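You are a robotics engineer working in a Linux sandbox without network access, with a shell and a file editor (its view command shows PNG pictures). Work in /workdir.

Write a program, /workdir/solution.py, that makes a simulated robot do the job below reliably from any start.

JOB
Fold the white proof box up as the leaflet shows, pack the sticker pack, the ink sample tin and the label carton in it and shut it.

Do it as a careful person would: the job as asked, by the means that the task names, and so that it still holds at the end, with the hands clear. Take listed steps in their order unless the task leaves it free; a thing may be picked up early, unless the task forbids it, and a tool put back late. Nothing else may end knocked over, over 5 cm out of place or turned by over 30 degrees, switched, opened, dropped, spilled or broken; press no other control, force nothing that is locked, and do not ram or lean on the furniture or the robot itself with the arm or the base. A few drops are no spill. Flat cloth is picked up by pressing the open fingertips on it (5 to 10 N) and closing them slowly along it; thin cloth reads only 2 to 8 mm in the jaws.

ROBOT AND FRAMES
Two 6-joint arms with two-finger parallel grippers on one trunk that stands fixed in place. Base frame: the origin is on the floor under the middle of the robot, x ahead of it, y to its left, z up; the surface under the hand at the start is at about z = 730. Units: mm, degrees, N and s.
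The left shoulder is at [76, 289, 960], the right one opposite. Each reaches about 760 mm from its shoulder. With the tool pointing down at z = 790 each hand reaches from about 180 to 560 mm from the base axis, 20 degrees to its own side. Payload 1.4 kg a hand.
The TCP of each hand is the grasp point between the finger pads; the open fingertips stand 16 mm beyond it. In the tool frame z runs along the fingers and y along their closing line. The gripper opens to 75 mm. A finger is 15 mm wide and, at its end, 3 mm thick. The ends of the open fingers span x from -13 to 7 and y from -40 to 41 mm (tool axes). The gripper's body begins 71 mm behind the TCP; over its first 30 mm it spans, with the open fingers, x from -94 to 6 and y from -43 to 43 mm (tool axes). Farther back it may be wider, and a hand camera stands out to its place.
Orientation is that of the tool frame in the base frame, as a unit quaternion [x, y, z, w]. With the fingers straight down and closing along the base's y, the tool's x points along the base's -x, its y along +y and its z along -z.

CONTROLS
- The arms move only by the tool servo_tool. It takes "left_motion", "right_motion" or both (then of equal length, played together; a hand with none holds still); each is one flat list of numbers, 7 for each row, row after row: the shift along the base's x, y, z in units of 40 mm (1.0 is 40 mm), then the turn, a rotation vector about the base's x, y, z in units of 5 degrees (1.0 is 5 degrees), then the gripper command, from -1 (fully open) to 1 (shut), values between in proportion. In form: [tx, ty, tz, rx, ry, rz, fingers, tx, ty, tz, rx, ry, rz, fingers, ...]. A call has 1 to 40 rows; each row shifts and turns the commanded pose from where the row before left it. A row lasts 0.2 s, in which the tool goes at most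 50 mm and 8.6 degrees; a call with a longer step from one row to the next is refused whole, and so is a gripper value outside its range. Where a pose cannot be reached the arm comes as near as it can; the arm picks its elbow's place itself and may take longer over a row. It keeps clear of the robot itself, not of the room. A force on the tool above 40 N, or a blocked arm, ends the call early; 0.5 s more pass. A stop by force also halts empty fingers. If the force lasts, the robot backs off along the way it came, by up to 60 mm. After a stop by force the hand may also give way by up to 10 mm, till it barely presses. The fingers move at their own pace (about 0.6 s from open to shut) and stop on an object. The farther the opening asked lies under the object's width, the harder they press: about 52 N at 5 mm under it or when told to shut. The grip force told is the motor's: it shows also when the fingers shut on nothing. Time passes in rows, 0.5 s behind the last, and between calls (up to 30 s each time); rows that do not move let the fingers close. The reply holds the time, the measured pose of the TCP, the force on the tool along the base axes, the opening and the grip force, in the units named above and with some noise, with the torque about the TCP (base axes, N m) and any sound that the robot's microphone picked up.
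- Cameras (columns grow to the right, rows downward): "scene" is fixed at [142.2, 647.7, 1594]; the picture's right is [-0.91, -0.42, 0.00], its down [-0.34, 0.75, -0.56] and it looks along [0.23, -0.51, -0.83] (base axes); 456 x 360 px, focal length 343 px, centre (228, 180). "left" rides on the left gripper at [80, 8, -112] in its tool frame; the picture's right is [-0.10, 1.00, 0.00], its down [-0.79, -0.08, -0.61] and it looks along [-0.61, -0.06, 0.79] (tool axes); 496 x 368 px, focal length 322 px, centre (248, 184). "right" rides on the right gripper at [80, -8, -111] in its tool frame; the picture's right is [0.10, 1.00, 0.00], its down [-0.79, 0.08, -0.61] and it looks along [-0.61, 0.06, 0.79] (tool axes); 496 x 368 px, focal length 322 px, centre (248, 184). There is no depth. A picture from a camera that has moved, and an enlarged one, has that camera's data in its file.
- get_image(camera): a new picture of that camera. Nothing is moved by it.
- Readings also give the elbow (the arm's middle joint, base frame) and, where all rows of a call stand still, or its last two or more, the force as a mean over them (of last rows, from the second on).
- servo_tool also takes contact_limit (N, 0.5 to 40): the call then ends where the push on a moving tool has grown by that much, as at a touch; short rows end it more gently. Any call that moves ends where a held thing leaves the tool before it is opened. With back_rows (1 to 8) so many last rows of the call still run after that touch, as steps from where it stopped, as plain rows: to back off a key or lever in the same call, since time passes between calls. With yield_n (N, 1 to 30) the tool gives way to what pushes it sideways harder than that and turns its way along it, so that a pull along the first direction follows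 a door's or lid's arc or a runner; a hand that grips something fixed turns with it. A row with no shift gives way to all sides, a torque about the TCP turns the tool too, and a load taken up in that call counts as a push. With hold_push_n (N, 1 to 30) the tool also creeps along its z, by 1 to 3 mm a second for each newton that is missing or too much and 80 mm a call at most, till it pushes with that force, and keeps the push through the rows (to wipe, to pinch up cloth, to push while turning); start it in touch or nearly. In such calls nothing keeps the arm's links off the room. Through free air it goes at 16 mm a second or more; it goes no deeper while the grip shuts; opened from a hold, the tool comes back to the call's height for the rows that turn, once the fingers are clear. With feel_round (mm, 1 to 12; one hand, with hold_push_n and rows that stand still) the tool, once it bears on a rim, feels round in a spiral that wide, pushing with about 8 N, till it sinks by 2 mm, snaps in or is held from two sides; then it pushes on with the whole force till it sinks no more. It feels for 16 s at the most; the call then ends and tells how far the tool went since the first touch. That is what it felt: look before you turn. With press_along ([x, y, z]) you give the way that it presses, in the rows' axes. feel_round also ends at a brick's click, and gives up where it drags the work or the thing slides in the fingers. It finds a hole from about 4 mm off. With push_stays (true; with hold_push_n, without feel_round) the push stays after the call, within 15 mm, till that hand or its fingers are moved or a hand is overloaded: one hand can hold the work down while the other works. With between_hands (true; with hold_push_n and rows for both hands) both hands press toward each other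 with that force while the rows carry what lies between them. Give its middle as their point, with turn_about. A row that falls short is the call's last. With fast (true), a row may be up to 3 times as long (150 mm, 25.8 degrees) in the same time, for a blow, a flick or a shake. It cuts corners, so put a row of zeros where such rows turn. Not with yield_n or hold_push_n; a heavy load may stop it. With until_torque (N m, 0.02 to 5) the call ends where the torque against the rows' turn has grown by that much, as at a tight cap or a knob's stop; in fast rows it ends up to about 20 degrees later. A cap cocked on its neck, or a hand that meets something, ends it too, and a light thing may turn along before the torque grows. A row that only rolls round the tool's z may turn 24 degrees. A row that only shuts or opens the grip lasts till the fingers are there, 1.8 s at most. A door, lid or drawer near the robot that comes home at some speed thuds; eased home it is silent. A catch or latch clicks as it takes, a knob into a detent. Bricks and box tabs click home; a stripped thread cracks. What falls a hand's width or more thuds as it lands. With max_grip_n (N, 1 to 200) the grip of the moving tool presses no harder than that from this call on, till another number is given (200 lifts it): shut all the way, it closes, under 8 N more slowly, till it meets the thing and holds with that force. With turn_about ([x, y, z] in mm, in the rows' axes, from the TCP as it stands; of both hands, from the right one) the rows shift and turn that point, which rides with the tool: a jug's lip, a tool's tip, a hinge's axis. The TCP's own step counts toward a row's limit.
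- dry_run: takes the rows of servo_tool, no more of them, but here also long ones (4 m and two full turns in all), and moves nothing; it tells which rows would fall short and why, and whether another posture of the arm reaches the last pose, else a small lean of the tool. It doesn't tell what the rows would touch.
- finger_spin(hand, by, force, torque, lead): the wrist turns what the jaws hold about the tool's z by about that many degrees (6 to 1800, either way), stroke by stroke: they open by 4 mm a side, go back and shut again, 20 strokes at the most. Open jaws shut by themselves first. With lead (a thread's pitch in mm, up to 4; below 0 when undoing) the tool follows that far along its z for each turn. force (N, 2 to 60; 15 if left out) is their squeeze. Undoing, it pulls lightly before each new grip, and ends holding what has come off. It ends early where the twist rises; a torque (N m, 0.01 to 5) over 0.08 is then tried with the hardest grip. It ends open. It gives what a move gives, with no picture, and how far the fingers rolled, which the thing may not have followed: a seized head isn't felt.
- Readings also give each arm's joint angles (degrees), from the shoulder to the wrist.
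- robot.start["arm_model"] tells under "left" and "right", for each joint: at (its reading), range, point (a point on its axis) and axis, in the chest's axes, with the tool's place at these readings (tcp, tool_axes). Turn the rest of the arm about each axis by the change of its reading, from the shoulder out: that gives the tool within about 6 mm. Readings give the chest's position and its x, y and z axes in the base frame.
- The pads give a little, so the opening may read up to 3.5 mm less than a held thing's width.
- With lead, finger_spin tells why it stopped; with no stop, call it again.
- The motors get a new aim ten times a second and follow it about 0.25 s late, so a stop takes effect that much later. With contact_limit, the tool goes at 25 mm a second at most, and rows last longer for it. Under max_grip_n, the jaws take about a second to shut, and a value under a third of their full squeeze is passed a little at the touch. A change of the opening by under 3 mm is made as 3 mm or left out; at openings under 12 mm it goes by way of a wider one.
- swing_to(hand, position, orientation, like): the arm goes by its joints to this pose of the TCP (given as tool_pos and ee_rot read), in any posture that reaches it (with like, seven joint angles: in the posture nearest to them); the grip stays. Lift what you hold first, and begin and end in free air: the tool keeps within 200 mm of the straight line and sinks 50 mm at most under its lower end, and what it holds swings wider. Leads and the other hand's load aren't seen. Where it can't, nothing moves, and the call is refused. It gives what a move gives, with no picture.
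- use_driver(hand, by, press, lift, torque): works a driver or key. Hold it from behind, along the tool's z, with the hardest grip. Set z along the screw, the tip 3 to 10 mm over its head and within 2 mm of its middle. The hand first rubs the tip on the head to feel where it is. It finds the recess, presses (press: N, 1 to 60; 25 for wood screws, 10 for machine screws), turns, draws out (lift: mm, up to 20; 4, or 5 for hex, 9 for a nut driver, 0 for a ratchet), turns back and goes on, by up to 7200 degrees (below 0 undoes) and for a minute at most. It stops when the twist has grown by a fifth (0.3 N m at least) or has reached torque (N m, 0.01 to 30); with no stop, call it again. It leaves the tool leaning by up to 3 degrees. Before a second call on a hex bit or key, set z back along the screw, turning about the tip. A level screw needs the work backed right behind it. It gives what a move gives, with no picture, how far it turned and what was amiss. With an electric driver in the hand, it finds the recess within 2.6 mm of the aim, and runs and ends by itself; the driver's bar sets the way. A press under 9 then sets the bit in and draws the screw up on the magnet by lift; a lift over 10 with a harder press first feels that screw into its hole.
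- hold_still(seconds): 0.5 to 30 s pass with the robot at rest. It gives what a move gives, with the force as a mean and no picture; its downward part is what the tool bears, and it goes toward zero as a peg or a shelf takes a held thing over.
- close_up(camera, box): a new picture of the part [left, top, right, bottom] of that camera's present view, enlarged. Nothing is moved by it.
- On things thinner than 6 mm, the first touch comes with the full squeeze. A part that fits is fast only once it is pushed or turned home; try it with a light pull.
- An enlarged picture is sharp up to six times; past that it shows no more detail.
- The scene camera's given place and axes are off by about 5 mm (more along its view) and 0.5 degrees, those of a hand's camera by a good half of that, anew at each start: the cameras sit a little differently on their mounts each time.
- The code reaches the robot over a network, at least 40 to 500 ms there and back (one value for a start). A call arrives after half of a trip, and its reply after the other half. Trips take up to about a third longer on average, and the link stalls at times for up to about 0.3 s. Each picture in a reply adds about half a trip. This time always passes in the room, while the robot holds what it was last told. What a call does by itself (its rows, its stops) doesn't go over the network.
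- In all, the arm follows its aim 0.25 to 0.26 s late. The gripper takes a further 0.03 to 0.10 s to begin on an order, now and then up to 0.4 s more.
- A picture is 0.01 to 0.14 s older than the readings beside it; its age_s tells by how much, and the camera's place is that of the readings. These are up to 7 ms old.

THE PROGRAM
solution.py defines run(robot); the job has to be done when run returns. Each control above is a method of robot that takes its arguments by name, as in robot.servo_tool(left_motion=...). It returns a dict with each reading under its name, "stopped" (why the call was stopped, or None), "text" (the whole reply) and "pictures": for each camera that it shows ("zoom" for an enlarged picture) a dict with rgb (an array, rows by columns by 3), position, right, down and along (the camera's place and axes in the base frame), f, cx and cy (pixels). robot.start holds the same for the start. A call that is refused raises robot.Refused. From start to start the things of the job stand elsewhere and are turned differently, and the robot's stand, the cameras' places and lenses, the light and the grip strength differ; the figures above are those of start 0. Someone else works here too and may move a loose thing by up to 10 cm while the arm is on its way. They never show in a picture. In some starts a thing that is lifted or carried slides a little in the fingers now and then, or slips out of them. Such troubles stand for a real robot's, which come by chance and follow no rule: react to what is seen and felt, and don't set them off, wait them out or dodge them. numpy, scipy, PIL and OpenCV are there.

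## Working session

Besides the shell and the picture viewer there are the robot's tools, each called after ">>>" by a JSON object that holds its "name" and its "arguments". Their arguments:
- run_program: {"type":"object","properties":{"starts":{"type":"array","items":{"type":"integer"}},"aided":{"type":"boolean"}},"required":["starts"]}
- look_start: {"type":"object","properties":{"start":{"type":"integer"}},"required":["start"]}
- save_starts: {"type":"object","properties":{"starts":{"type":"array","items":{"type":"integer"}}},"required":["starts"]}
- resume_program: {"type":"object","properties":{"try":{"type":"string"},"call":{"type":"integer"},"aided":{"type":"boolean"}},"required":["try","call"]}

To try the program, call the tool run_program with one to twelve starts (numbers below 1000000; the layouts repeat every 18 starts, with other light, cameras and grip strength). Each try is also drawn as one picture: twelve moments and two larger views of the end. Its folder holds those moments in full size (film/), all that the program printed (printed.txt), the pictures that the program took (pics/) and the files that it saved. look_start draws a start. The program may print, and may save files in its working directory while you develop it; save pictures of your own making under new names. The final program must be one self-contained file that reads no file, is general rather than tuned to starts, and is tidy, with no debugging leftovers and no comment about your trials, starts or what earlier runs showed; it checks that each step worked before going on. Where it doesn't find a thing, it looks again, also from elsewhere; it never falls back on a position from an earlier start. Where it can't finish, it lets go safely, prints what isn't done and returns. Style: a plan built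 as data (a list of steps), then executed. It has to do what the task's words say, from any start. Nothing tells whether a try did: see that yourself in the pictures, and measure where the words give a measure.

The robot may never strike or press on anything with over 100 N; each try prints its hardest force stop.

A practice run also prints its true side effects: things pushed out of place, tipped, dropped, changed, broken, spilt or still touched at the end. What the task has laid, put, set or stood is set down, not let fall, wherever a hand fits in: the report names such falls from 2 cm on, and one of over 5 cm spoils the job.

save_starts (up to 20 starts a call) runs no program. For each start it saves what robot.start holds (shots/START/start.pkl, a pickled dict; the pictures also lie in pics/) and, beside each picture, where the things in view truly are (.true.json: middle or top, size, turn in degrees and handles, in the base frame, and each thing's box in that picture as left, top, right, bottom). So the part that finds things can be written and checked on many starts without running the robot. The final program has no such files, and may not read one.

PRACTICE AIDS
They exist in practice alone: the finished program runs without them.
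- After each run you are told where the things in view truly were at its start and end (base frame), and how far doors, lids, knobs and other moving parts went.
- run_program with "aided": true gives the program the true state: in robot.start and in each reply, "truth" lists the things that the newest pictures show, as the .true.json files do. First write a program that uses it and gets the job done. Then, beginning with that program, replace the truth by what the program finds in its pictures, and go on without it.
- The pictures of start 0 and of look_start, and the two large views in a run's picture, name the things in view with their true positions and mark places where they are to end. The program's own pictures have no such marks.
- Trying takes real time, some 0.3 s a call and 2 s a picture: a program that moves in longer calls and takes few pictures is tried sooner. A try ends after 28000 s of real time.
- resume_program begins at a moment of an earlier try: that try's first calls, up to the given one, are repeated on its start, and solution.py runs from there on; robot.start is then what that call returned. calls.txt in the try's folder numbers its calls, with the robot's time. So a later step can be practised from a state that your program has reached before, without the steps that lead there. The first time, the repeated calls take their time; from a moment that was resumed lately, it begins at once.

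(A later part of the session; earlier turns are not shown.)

```bash
cd /workdir && wc -l src/* dev/*.py && cat src/0_head.py src/1_geometry.py src/2_arms.py
```

```text
    13 src/0_head.py
    80 src/1_geometry.py
   170 src/2_arms.py
    95 src/3_box.py
   266 src/4a_vision.py
   105 src/4b_survey.py
   254 src/5_hands.py
   139 src/6_eyes.py
   214 src/7_folding.py
   142 src/8_lid.py
    83 src/8b_packing.py
   212 src/9_job.py
    30 dev/an.py
    36 dev/base.py
    23 dev/calfit.py
    28 dev/calrun.py
   311 dev/core.py
    90 dev/devjob.py
     7 dev/ed.py
   116 dev/harness.py
    31 dev/kin.py
    32 dev/lib.py
    30 dev/maps.py
    29 dev/mock.py
    27 dev/off.py
    58 dev/offline.py
   476 dev/ops.py
     9 dev/pics.py
    11 dev/rat.py
    93 dev/rig.py
    11 dev/show.py
    80 dev/vis.py
     2 dev/x_all.py
    14 dev/x_flex.py
    25 dev/x_front.py
    23 dev/x_rat.py
     5 dev/x_sides.py
     5 dev/x_survey.py
  3375 total
"""Folds the white proof box as its leaflet shows, packs the three things in it and shuts it."""
import re
from collections import namedtuple
from contextlib import suppress
from functools import lru_cache, partial, wraps
from itertools import chain, product

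import cv2
import numpy as np
from scipy.ndimage import uniform_filter1d
from scipy.optimize import least_squares
from scipy.spatial import cKDTree
from scipy.spatial.transform import Rotation as Rot
# ---------------------------------------------------------------- geometry

X, Y, Z = np.eye(3)
TABLE = 730.0


class Trouble(Exception):
    """A step cannot be done as planned."""


class OutOfReach(Trouble):
    """No posture of the arm serves."""


def vec(*a):
    return np.array(a, float)


def unit(v):
    return v / np.linalg.norm(v)


def turn(axis, deg):
    t = np.radians(deg)
    x, y, z = axis
    k = np.array([[0, -z, y], [z, 0, -x], [-y, x, 0]])
    return np.eye(3) + np.sin(t) * k + (1 - np.cos(t)) * k @ k


def rotvec(R):
    return np.degrees(Rot.from_matrix(R).as_rotvec())


def from_rotvec(v):
    n = np.linalg.norm(v)
    return turn(v / n, n) if n > 1e-9 else np.eye(3)


def cis(deg):
    return np.exp(1j * np.radians(deg))


def cos(deg):
    return np.cos(np.radians(deg))


def sin(deg):
    return np.sin(np.radians(deg))


def wrap(deg):
    return (deg + 180) % 360 - 180


class Frame:
    """A place and axes; maps local points to the frame's parent."""

    def __init__(self, p=(0, 0, 0), R=np.eye(3)):
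        self.p, self.R = np.array(p, float), R

    def __call__(self, pts):
        return np.asarray(pts, float) @ self.R.T + self.p

    def __mul__(self, other):
        return Frame(self(other.p), self.R @ other.R)

    def inv(self):
        return Frame(-self.R.T @ self.p, self.R.T)

    def shifted(self, by):
        return Frame(self.p + by, self.R)


def planar(x, y, yaw, z=TABLE):
    return Frame((x, y, z), turn(Z, yaw))


def about(point, axis, deg):
    R = turn(axis, deg)
    return Frame(point - R @ point, R)
# ---------------------------------------------------------------- arms

JOINTS = [0, 1, 3, 4, 5, 6]
STIFFNESS = vec(80, 80, 80, 10, 10, 10)          # N m per radian
FRICTION = vec(.15, .6, .4, .5, .2, .1)          # degrees by which a moving joint trails
SAG = vec(-.15, -.27, -.89, -1.1, .14, 0) / 50   # unread bending per degree of posture
SAG_ZERO = vec(40, 20, 95, 55, 90, 0)
MOST_LEAD = 115                                  # mm by which the aim may lie beyond the tool without a stop
STRETCHED = vec(0, 0, 90, 0, 90, 0)


class Chain:
    """Forward and inverse kinematics of one arm as its motors read it."""

    def __init__(self, start, hand):
        m = start['arm_model'][hand]
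        chest = vec(0, 0, 960)
        self.at = np.array(m['at'])[JOINTS]
        self.range = np.array(m['range'])[JOINTS]
        self.points = np.array(m['point'])[JOINTS] + chest
        self.axes = np.array([unit(np.array(a)) for a in np.array(m['axis'])[JOINTS]])
        self.tool = Frame(m['tcp'] + chest, Rot.from_matrix(np.array(m['tool_axes']).T).as_matrix())
        self.tool, self.points, self.axes = self.links(STRETCHED)
        self.at, self.axes = STRETCHED, np.round(self.axes)
        self.wrist = self.tool.inv()(vec(self.points[4, 0], *self.points[5, 1:]))

    def links(self, q):
        """The tool's frame, and each joint's point and axis."""
        F, points, axes = Frame(), [], []
        for p, a, d in zip(self.points, self.axes, q - self.at):
            points.append(F(p))
            axes.append(F.R @ a)
            F = F * about(p, a, d)
        return F * self.tool, np.array(points), np.array(axes)

    def solve(self, T):
        """Joint angles for a tool frame, and how many degrees they keep from their limits."""
        P, A = self.points, self.axes
        w = T(self.wrist) - P[0]
        az = np.arctan2(w[1], w[0])
        M = turn(Z, -np.degrees(az)) @ T.R @ self.tool.R.T
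        pitch, side, roll = np.arctan2(-M[2, 0], M[0, 0]), np.arcsin(np.clip(M[1, 0], -1, 1)), np.arctan2(-M[1, 2], M[1, 1])
        plane = (P[:, 0] - P[0, 0]) + 1j * (P[:, 2] - P[0, 2])
        upper, fore = plane[2] - plane[1], plane[3] - plane[2]
        d = np.hypot(w[0], w[1]) + 1j * w[2] - (P[4, 0] - P[3, 0]) * np.exp(-1j * pitch) - plane[1]
        c = (abs(d) ** 2 + abs(upper) ** 2 - abs(fore) ** 2) / (2 * abs(d) * abs(upper))
        elbow = abs(upper) * np.exp(1j * (np.angle(d) + np.arccos(np.clip(c, -1, 1))))
        q2, q23 = -np.angle(elbow / upper), -np.angle((d - elbow) / fore)
        q = STRETCHED + wrap(np.degrees([az * A[0, 2], q2, q23 - q2, pitch - q23, side * A[4, 2], roll * A[5, 0]]))
        stretch = (abs(upper) + abs(fore) - abs(d) - 4) / 2
        return q, min((q - self.range[:, 0]).min(), (self.range[:, 1] - q).min(), stretch)


class Way:
    """One leg of a motion: where the tool goes, its opening, and the forces it is to put on things there."""

    def __init__(self, tool=None, width=None, push=(), twist=(0, 0, 0), rows=None, speed=25, by_joints=False):
        self.twist = 1000 * np.array(twist, float)
        self.tool, self.width, self.push, self.rows, self.speed, self.by_joints = tool, width, push, rows, speed, by_joints


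class Arm:
    """One arm: its true pose from the readings, and rows that make up for its soft, sticky joints."""

    def __init__(self, start, hand):
        self.hand, self.chain = hand, Chain(start, hand)
        self.error = np.zeros(15)       # joint offsets, shift of the foot, shift and turn of the camera; learnt from pictures
        self.read(start)
        p = start['pictures'][hand]
        axes = Rot.from_matrix(np.array([p['right'], p['down'], p['along']]).T).as_matrix()
        self.mount = self.told.inv() * Frame(p['position'], axes)
        self.width = self.opening
        self.resync()

    def read(self, reply):
        h = self.hand
        self.q = np.array(reply[h + '_joint angles'])[JOINTS]
        self.told = Frame(reply[h + '_tool_pos'], Rot.from_quat(reply[h + '_ee_rot']).as_matrix())
        self.opening, self.force = reply[h + '_gripper_width'], np.array(reply[h + '_contact_force'])
        self.torque, self.squeeze = np.array(reply[h + '_wrist_torque']), reply[h + '_gripper_force']

    def resync(self, lost=False):
        """After a stop the robot's aim is about where the tool stands."""
        self.command, self.goal, self.wrench = self.told, self.q.copy(), np.zeros(6)
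        self.slide, self.extra, self.lost, self.push = np.zeros(6), np.zeros(6), lost, ()

    def lose(self, aim, rows):
        """After a row that fell short the robot's aim lies somewhere near that row's end."""
        self.resync(True)
        for row in np.array(rows):
            aim = Frame(aim.p + 40 * row[:3], from_rotvec(5 * row[3:6]) @ aim.R)
        self.command = aim

    def true(self, q=None, error=None):
        q, e = self.q if q is None else q, self.error if error is None else error
        T = self.chain.links(q + e[:6] + SAG * (q - SAG_ZERO))[0]
        return Frame(T.p + e[6:9], T.R)

    def camera(self, q, error=None):
        e = self.error if error is None else error
        return self.true(q, e) * Frame(self.mount.p + e[9:12], self.mount.R @ from_rotvec(e[12:]))

    def miss(self, T):
        return np.linalg.norm(self.true()(tip()) - T(tip()))

    def solve(self, T):
        q, _ = self.chain.solve(Frame(T.p - self.error[6:9], T.R))
        q = (q - self.error[:6] + SAG * SAG_ZERO) / (1 + SAG)
        return q, min(_, (q - self.chain.range[:, 0]).min(), (self.chain.range[:, 1] - q).min())

    def rows(self, ways):
        out, before = [], dict(vars(self))
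        for way in ways:
            q0, T0, w0 = self.goal, self.true(self.goal), self.wrench
            T1 = T0 if way.tool is None else way.tool
            q1, w1 = self.solve(T1)[0], np.r_[0, 0, 0, way.twist]
            for at, force in way.push:
                w1 += np.r_[force, np.cross(T1.R @ at, force)]
            swing = rotvec(T1.R @ T0.R.T)
            n = way.rows or int(np.ceil(max(1, np.linalg.norm(T1.p - T0.p) / way.speed, np.linalg.norm(swing) / min(7.5, way.speed / 4),
                                            np.linalg.norm((w1 - w0)[:3]) / 4)))
            self.width, self.push = self.width if way.width is None else way.width, way.push
            for f in np.arange(1, n + 1) / n:
                q, margin = (q0 + f * (q1 - q0), 9) if way.by_joints else self.solve(
                    Frame(T0.p + f * (T1.p - T0.p), from_rotvec(f * swing) @ T0.R))
                if margin < -2:
                    vars(self).update(before)
                    raise OutOfReach(f'the {self.hand} hand does not reach')
                out += self.step(q, w0 + f * (w1 - w0))
        return out

    def load(self, q, wrench):
        """How far each joint's aim has to lie ahead for a force and torque, and how far the tool's aim then does."""
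        T, P, A = self.chain.links(q)
        load = (np.cross(A, T.p - P) @ wrench[:3] + A @ wrench[3:]) / 1000 / STIFFNESS
        lead = np.linalg.norm(load @ np.cross(A, T.p - P))
        return np.degrees(load) * min(1, MOST_LEAD / (1e-9 + lead)), lead

    def within_limits(self, q):
        return np.clip(q, *(self.chain.range + (.5, -.5)).T)

    def pressing(self, q, force):
        """The joints' aim for a downward force."""
        return self.within_limits(q + self.load(q, vec(0, 0, -force, 0, 0, 0))[0])

    def step(self, q, wrench):
        load = self.load(q, wrench)[0]
        pressing = (np.abs(load) > 1) & (np.abs(q - self.goal) < .6)
        self.slide = np.where(pressing, np.sign(load), np.clip(self.slide + (q - self.goal) / .15, -1, 1))
        self.goal, self.wrench = q, wrench
        T = self.chain.links(self.within_limits(q + self.extra + FRICTION * self.slide + load))[0]
        shift, swing = T.p - self.command.p, rotvec(T.R @ self.command.R.T)
        n = int(np.ceil(max(1, np.linalg.norm(shift) / 49, np.linalg.norm(swing) / 8.4)))
        self.command = T
        return [[*shift / 40 / n, *swing / 5 / n, float(np.clip(1 - self.width / 37.5, -1, 1))]] * n

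    def insist(self, gain=.8):
        """Under a load that is not known well: aim farther by what the joints still miss."""
        most = np.degrees(vec(5, 9, 7, 3, 3, 2) / STIFFNESS)
        self.extra = np.clip(self.extra + gain * (self.goal - self.q), -most, most)


def tip(side=0, width=0):
    """The end of a finger (side 1 or -1), or the point between both, in the tool frame."""
    return vec(-3, side * width / 2, 16)


def placed(R, at, point=tip()):
    """The tool frame with axes R that has its given point at a place."""
    return Frame(at - R @ point, R)
```

```bash
cd /workdir && cat src/3_box.py src/5_hands.py
```

```text
# ---------------------------------------------------------------- the box

MID = 1.5
HINGES = {  # panel: parent, point of the crease in the flat blank, way out from it, length
    'left side': (None, (-91.5, 0), (-1, 0), 48.6),
    'right side': (None, (91.5, 0), (1, 0), 48.6),
    'left front ear': ('left side', (-116, -83.2), (0, -1), 58.5),
    'right front ear': ('right side', (116, -83.2), (0, -1), 58.5),
    'left back ear': ('left side', (-116, 83.2), (0, 1), 56.8),
    'right back ear': ('right side', (116, 83.2), (0, 1), 56.8),
    'front wall': (None, (0, -86.6), (0, -1), 50.1),
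    'wall top': ('front wall', (0, -136.7), (0, -1), 6.7),
    'inner wall': ('wall top', (0, -143.4), (0, -1), 46),
    'back wall': (None, (0, 86.5), (0, 1), 49.9),
    'lid': ('back wall', (0, 136.4), (0, 1), 163.1),
    'lid flap': ('lid', (0, 299.5), (0, 1), 40.7),
    'left lid wing': ('lid', (-86.8, 232), (-1, 0), 41.2),
    'right lid wing': ('lid', (86.8, 232), (1, 0), 41.2),
}
HALVES = {  # the right half of each panel's outline in the flat blank, or the whole of a right panel
    None: [(91.5, -86.6), (91.5, 86.5)],
    'side': [(91.5, -83.3), (140.1, -83.3), (140.1, 83.3), (91.5, 83.3)],
    'front ear': [(93.4, -83.2), (93.4, -141.7), (127.8, -141.7), (138.6, -121), (138.6, -83.2)],
    'back ear': [(138.6, 83.2), (138.6, 120), (128.3, 140), (93.4, 140), (93.4, 83.2)],
    'front wall': [(91.4, -136.7), (91.4, -86.6)],
    'wall top': [(87.6, -143.4), (88, -136.7)],
    'inner wall': [(32.3, -189.4), (34, -192.6), (65, -192.6), (66.7, -189.4), (85, -189.4), (87.6, -143.4)],
    'back wall': [(91, 86.5), (91, 136.4)],
    'lid': [(86.8, 136.4), (86.8, 299.5)],
    'lid flap': [(82, 299.5), (69.3, 340.2)],
    'lid wing': [(86.8, 142), (95, 144.7), (103, 150.4), (113, 162), (121, 173.5), (128, 188), (128, 275.7), (86.8, 291.3)],
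}


def outline(name):
    """A panel's corners, counter-clockwise."""
    if name in HALVES:
        half = np.array(HALVES[name])
        return np.r_[half, half[::-1] * (-1, 1)]
    side, kind = name.split(' ', 1)
    return np.array(HALVES[kind]) if side == 'right' else np.array(HALVES[kind])[::-1] * (-1, 1)


def along_edges(corners, step):
    return np.concatenate([np.linspace(a, b, 1 + int(np.linalg.norm(b - a) / step), endpoint=False)
                           for a, b in zip(corners, np.roll(corners, -1, 0))])


def lineage(name):
    """The creases that carry a panel."""
    return [] if name is None else [name, *lineage(HINGES[name][0])]


PANELS = [None, *HINGES]
CARRIES = np.array([[hinge in lineage(name) for hinge in HINGES] for name in PANELS])
RIMS = {name: np.insert(along_edges(outline(name), 12), 2, MID, axis=1) for name in HINGES}
RIMS['lid'] = np.r_[RIMS['lid'], list(product(range(-60, 61, 30), range(165, 280, 28), [MID]))]


class Box:
    """Where the blank lies and how far each crease is folded."""

    def __init__(self, pose, angle=None):
        self.pose, self.angle = vec(*pose), angle or dict.fromkeys(HINGES, 0.0)
        self.panels = {None: planar(*pose)}

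    def frame(self):
        return self.panels[None]

    def panel(self, name):
        """Maps the flat blank's points of a panel to where they are."""
        if name not in self.panels:
            parent, at, out, _ = HINGES[name]
            self.panels[name] = self.panel(parent) * about(vec(*at, MID), (out[1], -out[0], 0), self.angle[name])
        return self.panels[name]

    def crease(self, name):
        """On the parent's underside: x out over the crease, y along it, z to the inner face."""
        parent, at, out, _ = HINGES[name]
        out = vec(*out, 0)
        return self.panel(parent) * Frame((*at, 0), np.array([out, (-out[1], out[0], 0), Z]).T)

    def moved(self, pose):
        return Box(pose, self.angle)

    def bent(self, angles):
        return Box(self.pose, {**self.angle, **angles})

    def rims(self, but=()):
        return np.concatenate([self.panel(name)(RIMS[name]) for name in HINGES if name not in but])

    def raised(self, but=()):
        """Points on the panels that stand up."""
        points = self.rims(but)
        return points[points[:, 2] > TABLE + 8]
# ---------------------------------------------------------------- moving the hands

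OPEN = 75
CRUISE = 72      # the fingertips' height over the table on their way
DOWN = np.diag([-1., 1, -1])
SHOULDER = np.eye(6)[1]
PARK = {'left': [(290, 480, 900), (230, 520, 900), (150, 530, 900)], 'right': [(300, -330, 930)]}
HULL = np.array([(-44, 0, -90, 62), (-44, 0, -135, 52), (-44, 0, -175, 48), (80, 0, -112, 34), (30, 0, -110, 30), (-20, 0, -40, 34)], float)
BLOCKS = np.array([[(-94, -43, -101), (6, 43, -71)], [(-80, -38, -200), (-8, 38, -101)],
                   [(0, -12, -125), (70, 12, -100)], [(62, -24, -140), (106, 24, -98)]], float)
WITH_FINGERS = np.r_[BLOCKS, [[(-13, -43, -71), (7, 43, 16)]]]
CORNERS = np.array([c for low, high in BLOCKS for c in product(*zip(low, high))])


def fingers(tilt=0, lean=0, flip=1):
    """Tool axes in a crease's frame: fingers down, closing across the crease, leaned along it, then tilted inward."""
    return turn(Y, -tilt) @ turn(X, lean) @ np.array([flip * Y, flip * X, -Z]).T


def spheres(arm, q):
    """Balls that cover the hand and its arm, down to the shoulder."""
    T, P, _ = arm.chain.links(q)
    links = [(*(P[i] + f * (P[i + 1] - P[i])), 42) for i in (2, 1) for f in np.linspace(1, .2, 5)]
    return np.r_[np.c_[T(HULL[:, :3]), HULL[:, 3]], links, [(*P[1], 46)]]


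def silhouette(arm, other):
    """Balls within which a hand's camera may see the robot."""
    digits = [(*T((x, side * (hand.opening / 2 + y), z)), r) for hand in (arm, other) for T in [hand.true()] for side in (1, -1)
              for x, y, z, r in ((-3, 0, 8, 17), (-10, 5, -16, 26), (-20, 10, -44, 36), (-35, 18, -72, 52))]
    return np.r_[digits, spheres(other, other.q) + (0, 0, 0, 12), [(90, y, 860, 95) for y in range(-420, 421, 70)]]


def gap(A, B):
    return (np.linalg.norm(A[:, None, :3] - B[:, :3], axis=2) - A[:, None, 3] - B[:, 3]).min()


def trunk_gap(balls):
    outside = np.maximum(np.abs(balls[:, :3] - (46, 0, 857)) - (116, 432, 18), 0)
    return (np.linalg.norm(outside, axis=1) - balls[:, 3]).min() - 20


def room(T, points, blocks=BLOCKS):
    """How far the hand's body and camera keep from the table and from these points."""
    local = T.inv()(points)[:, None]
    outside = np.linalg.norm(np.maximum(np.maximum(blocks[:, 0] - local, local - blocks[:, 1]), 0), axis=2)
    return min(outside.min(initial=99), T(CORNERS)[:, 2].min() - TABLE)


def lowest(T):
    return T(np.r_[CORNERS, [tip(1, OPEN), tip(-1, OPEN)]])[:, 2].min() - TABLE


def risen(arm, T, by):
    """A tool frame, raised by so much or as far as the arm reaches."""
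    return next((U for rise in np.arange(by, 0, -12) for U in [T.shifted(rise * Z)] if arm.solve(U)[1] > 1), T)


def aims(arm, poses, press):
    """The joints' aims while the hand presses down at the lowest of these tool frames."""
    heights = [T(tip())[2] for T in poses]
    return [arm.pressing(arm.solve(T)[0], press) for T, z in zip(poses, heights) if press and z < min(heights) + 35]


def flat(rows):
    return [float(x) for row in rows for x in row]


# What a hand has to reach: the options, each option's tool frames and cost, the panels that it may touch, and how hard it presses down.
Reach = namedtuple('Reach', 'arm options poses cost but press', defaults=[(), 0])


def action(steps):
    """An action first yields what its hand has to reach, and goes on with the option that is chosen."""
    @wraps(steps)
    def do(self, *args):
        running = steps(self, *args)
        with suppress(StopIteration):
            self.chosen = self.choose(next(running))
            running.send(self.chosen)
    do.reach = lambda self, *args: next(steps(self, *args))
    return do


class Hands:
    """Both arms: playing motions, and choosing poses that they reach."""

    def __init__(self, robot):
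        self.robot = robot
        self.left, self.right = self.arms = [Arm(robot.start, hand) for hand in ('left', 'right')]
        self.box, self.things, self.sounds = Box((420, 100, 0)), np.zeros((0, 3)), ''
        self.chosen, self.failed = None, []     # the option that was last chosen, and those that have led nowhere
        self.shunned = []                       # places of the box where a step has failed
        self.edge, self.wall = 0, 630       # where the table begins (x), and how far to the left it is known to be free (y)

    def other(self, arm):
        return self.left if arm is self.right else self.right

    def read(self, reply):
        self.sounds += ''.join(re.findall('heard:.*', reply['text']))
        for arm in self.arms:
            arm.read(reply)
        return reply['text']

    def play(self, *parts, **options):
        """Runs (arm, ways) pairs together; tells whether they ran to their end."""
        aims = {arm: arm.command for arm, _ in parts}
        rows = {arm: arm.rows(ways) for arm, ways in parts}
        n = max(map(len, rows.values()))
        rows = {arm: r + [[0] * 6 + r[-1][6:]] * (n - len(r)) for arm, r in rows.items()}
        for i in range(0, n, 40):
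            text = self.read(self.robot.servo_tool(**{arm.hand + '_motion': flat(r[i:i + 40]) for arm, r in rows.items()}, **options))
            short = re.search(r'out of reach.*?row (\d+)', text)
            if 'the commanded pose is now the measured one' in text:
                holding = [(arm, Way(arm.true(arm.goal), push=arm.push)) for arm in self.arms if arm.push and arm not in rows]
                for arm in self.arms:
                    arm.resync(True)
                for arm, way in holding:
                    self.move(arm, way)
                return False
            if short:
                for arm in rows:
                    arm.lose(aims[arm], rows[arm][:i + int(short[1])])
                return False
        return True

    def move(self, arm, *ways, **options):
        return self.play((arm, ways), **options)

    def wait(self, seconds):
        self.read(self.robot.hold_still(seconds=seconds))

    def settle(self, arm, T, tolerance, tries=3, gain=.8):
        """Aims farther as long as the fingertips fall short of a tool frame."""
        for _ in range(tries):
            if arm.miss(T) < tolerance:
                break
            arm.insist(gain)
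            self.move(arm, Way(T, push=arm.push, speed=10))

    def track(self, arm, T, width=None, tolerance=2.5, speed=10, **options):
        """Goes to a tool frame against a load that is not known."""
        self.move(arm, Way(T, width, speed=speed), **options)
        self.settle(arm, T, tolerance)

    def over(self, arm, T):
        """Tool frames from above the hand to above T, between which the joints take it clear of all things and of the other arm."""
        points, beside = np.r_[self.box.raised(), self.things], spheres(self.other(arm), self.other(arm).q)

        def clearance(q):
            F = arm.true(q)
            return min(lowest(F) - CRUISE + 20, room(F, points, WITH_FINGERS), gap(spheres(arm, q), beside))
        for height, lift in sorted(product(range(CRUISE, 200, 40), range(0, 33, 8)), key=lambda way: way[0] + 6 * way[1]):
            q0, q1 = (arm.solve(risen(arm, F, height - lowest(F)))[0] for F in (arm.true(), T))
            stops = [q0, q0 - lift * SHOULDER, q1 - lift * SHOULDER, q1] if lift else [q0, q1]
            ends = [(q, clearance(q)) for q in (q0, q1)]
            path = [q for a, b in zip(stops, stops[1:]) for q in np.linspace(a, b, 2 + int(np.abs(b - a).max() / 4))]
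            if all(clearance(q) > min(12, *(free + np.linalg.norm(q - end) - 2 for end, free in ends)) for q in path):
                return [arm.true(q) for q in stops]
        raise OutOfReach(f'the {arm.hand} hand finds no free way')

    def anchor(self, arm):
        """Sets the robot's aim anew where a stop has left it in doubt."""
        T = arm.told
        try:
            self.read(self.robot.swing_to(hand=arm.hand, position=flat([T.p]), orientation=flat([Rot.from_matrix(T.R).as_quat()])))
        except self.robot.Refused:
            return
        arm.resync()
        arm.command = T

    def travel(self, arm, T, width=None, tolerance=.8):
        """Up, over the box and down to a tool frame."""
        for _ in range(3):
            first, *stops = self.over(arm, T)
            arm.extra[:] = 0
            if arm.lost:
                self.move(arm, Way(first, speed=30))
                self.anchor(arm)
            if self.move(arm, Way(first, speed=30), *(Way(F, width, speed=36, by_joints=True) for F in stops), Way(T)):
                arm.lost |= arm.miss(T) > 9
                return self.settle(arm, T, tolerance)
        raise Trouble(f'the {arm.hand} hand is held up on its way')

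    def park(self, arm):
        points = np.r_[self.box.raised(), self.things]
        T = max((Frame(place, DOWN) for place in PARK[arm.hand]), key=lambda T: min(40, room(T, points, WITH_FINGERS)))
        if arm.miss(T) > 40:
            self.travel(arm, T, tolerance=40)

    def let_go(self, arm, width=None):
        """Eases off, opens the fingers, and rises straight up."""
        arm.extra[:] = 0
        T = arm.true()
        self.move(arm, Way(T, rows=2), Way(T, width, rows=1 if width is None else 4), max_grip_n=45)
        up = risen(arm, T, 66)
        if not self.move(arm, Way(up)):
            self.move(arm, Way(up))
        self.settle(arm, up, 8)

    def ease(self, arm, poses, points, press=0, alone=False):
        """How comfortably an arm takes these tool frames: degrees from joint limits, or millimetres from things."""
        worst, postures = 12, []
        for T in poses:
            q, margin = arm.solve(T)
            x, _, z = T(tip())
            worst = min(worst, margin, x - self.edge + 12 if z < TABLE + 7 else 99)
            if worst < 0:
                return worst - 20
            postures.append(q)
        worst = min(worst, *(room(T, points) - 3 for T in poses))
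        beside = spheres(self.other(arm), self.other(arm).q)
        for q in postures + aims(arm, poses, press):
            if worst > 0:
                balls = spheres(arm, q)
                free = min(trunk_gap(balls[:-2]), gap(balls[:len(HULL)], balls[-5:]), self.wall - (balls[:, 1] + balls[:, 3]).max())
                worst = min(worst, free / 2, 99 if alone else gap(balls, beside) / 2)
        return worst

    def passes(self, arm, poses, press=0):
        """Asks the robot whether it would go over to these tool frames and through them."""
        try:
            stops = [arm.solve(T)[0] for T in self.over(arm, poses[0])]
            path = [q for a, b in zip(stops, stops[1:]) for q in np.linspace(a, b, 2 + int(np.abs(b - a).max() / 25))[1:]]
            rows, last = [], arm.command
            for q in stops[:1] + path + [arm.solve(T)[0] for T in poses] + aims(arm, poses, press):
                T = arm.chain.links(q)[0]
                rows.append([*(T.p - last.p) / 40, *rotvec(T.R @ last.R.T) / 5, 0])
                last = T
            return 'would fall short' not in self.robot.dry_run(**{arm.hand + '_motion': flat(rows)})['text']
        except (OutOfReach, self.robot.Refused):
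            return False

    def rated(self, reach, alone):
        """Each option with its ease."""
        points = np.r_[self.box.raised(reach.but), self.things]
        return ((option, self.ease(reach.arm, reach.poses(*option), points, reach.press, alone)) for option in reach.options)

    def ranked(self, reach, alone=False):
        """The options whose tool frames can be taken, the best first."""
        costs = {option: reach.cost(*option) - ease + 6 * self.failed.count(option) for option, ease in self.rated(reach, alone) if ease > .5}
        return sorted(costs, key=costs.get)

    def choose(self, reach):
        for option in self.ranked(reach)[:12]:
            if self.passes(reach.arm, reach.poses(*option), reach.press):
                return option
        raise OutOfReach(f'the {reach.arm.hand} hand does not reach')

    def swept(self, act, arm, *args):
        """Balls that cover the arm throughout an action."""
        reach = act.reach(self, arm, *args)
        frames = [T for option in self.ranked(reach, alone=True)[:1] for T in reach.poses(*option)]
        return np.concatenate([spheres(arm, arm.q), *(spheres(arm, arm.solve(T)[0]) for T in frames)])
```

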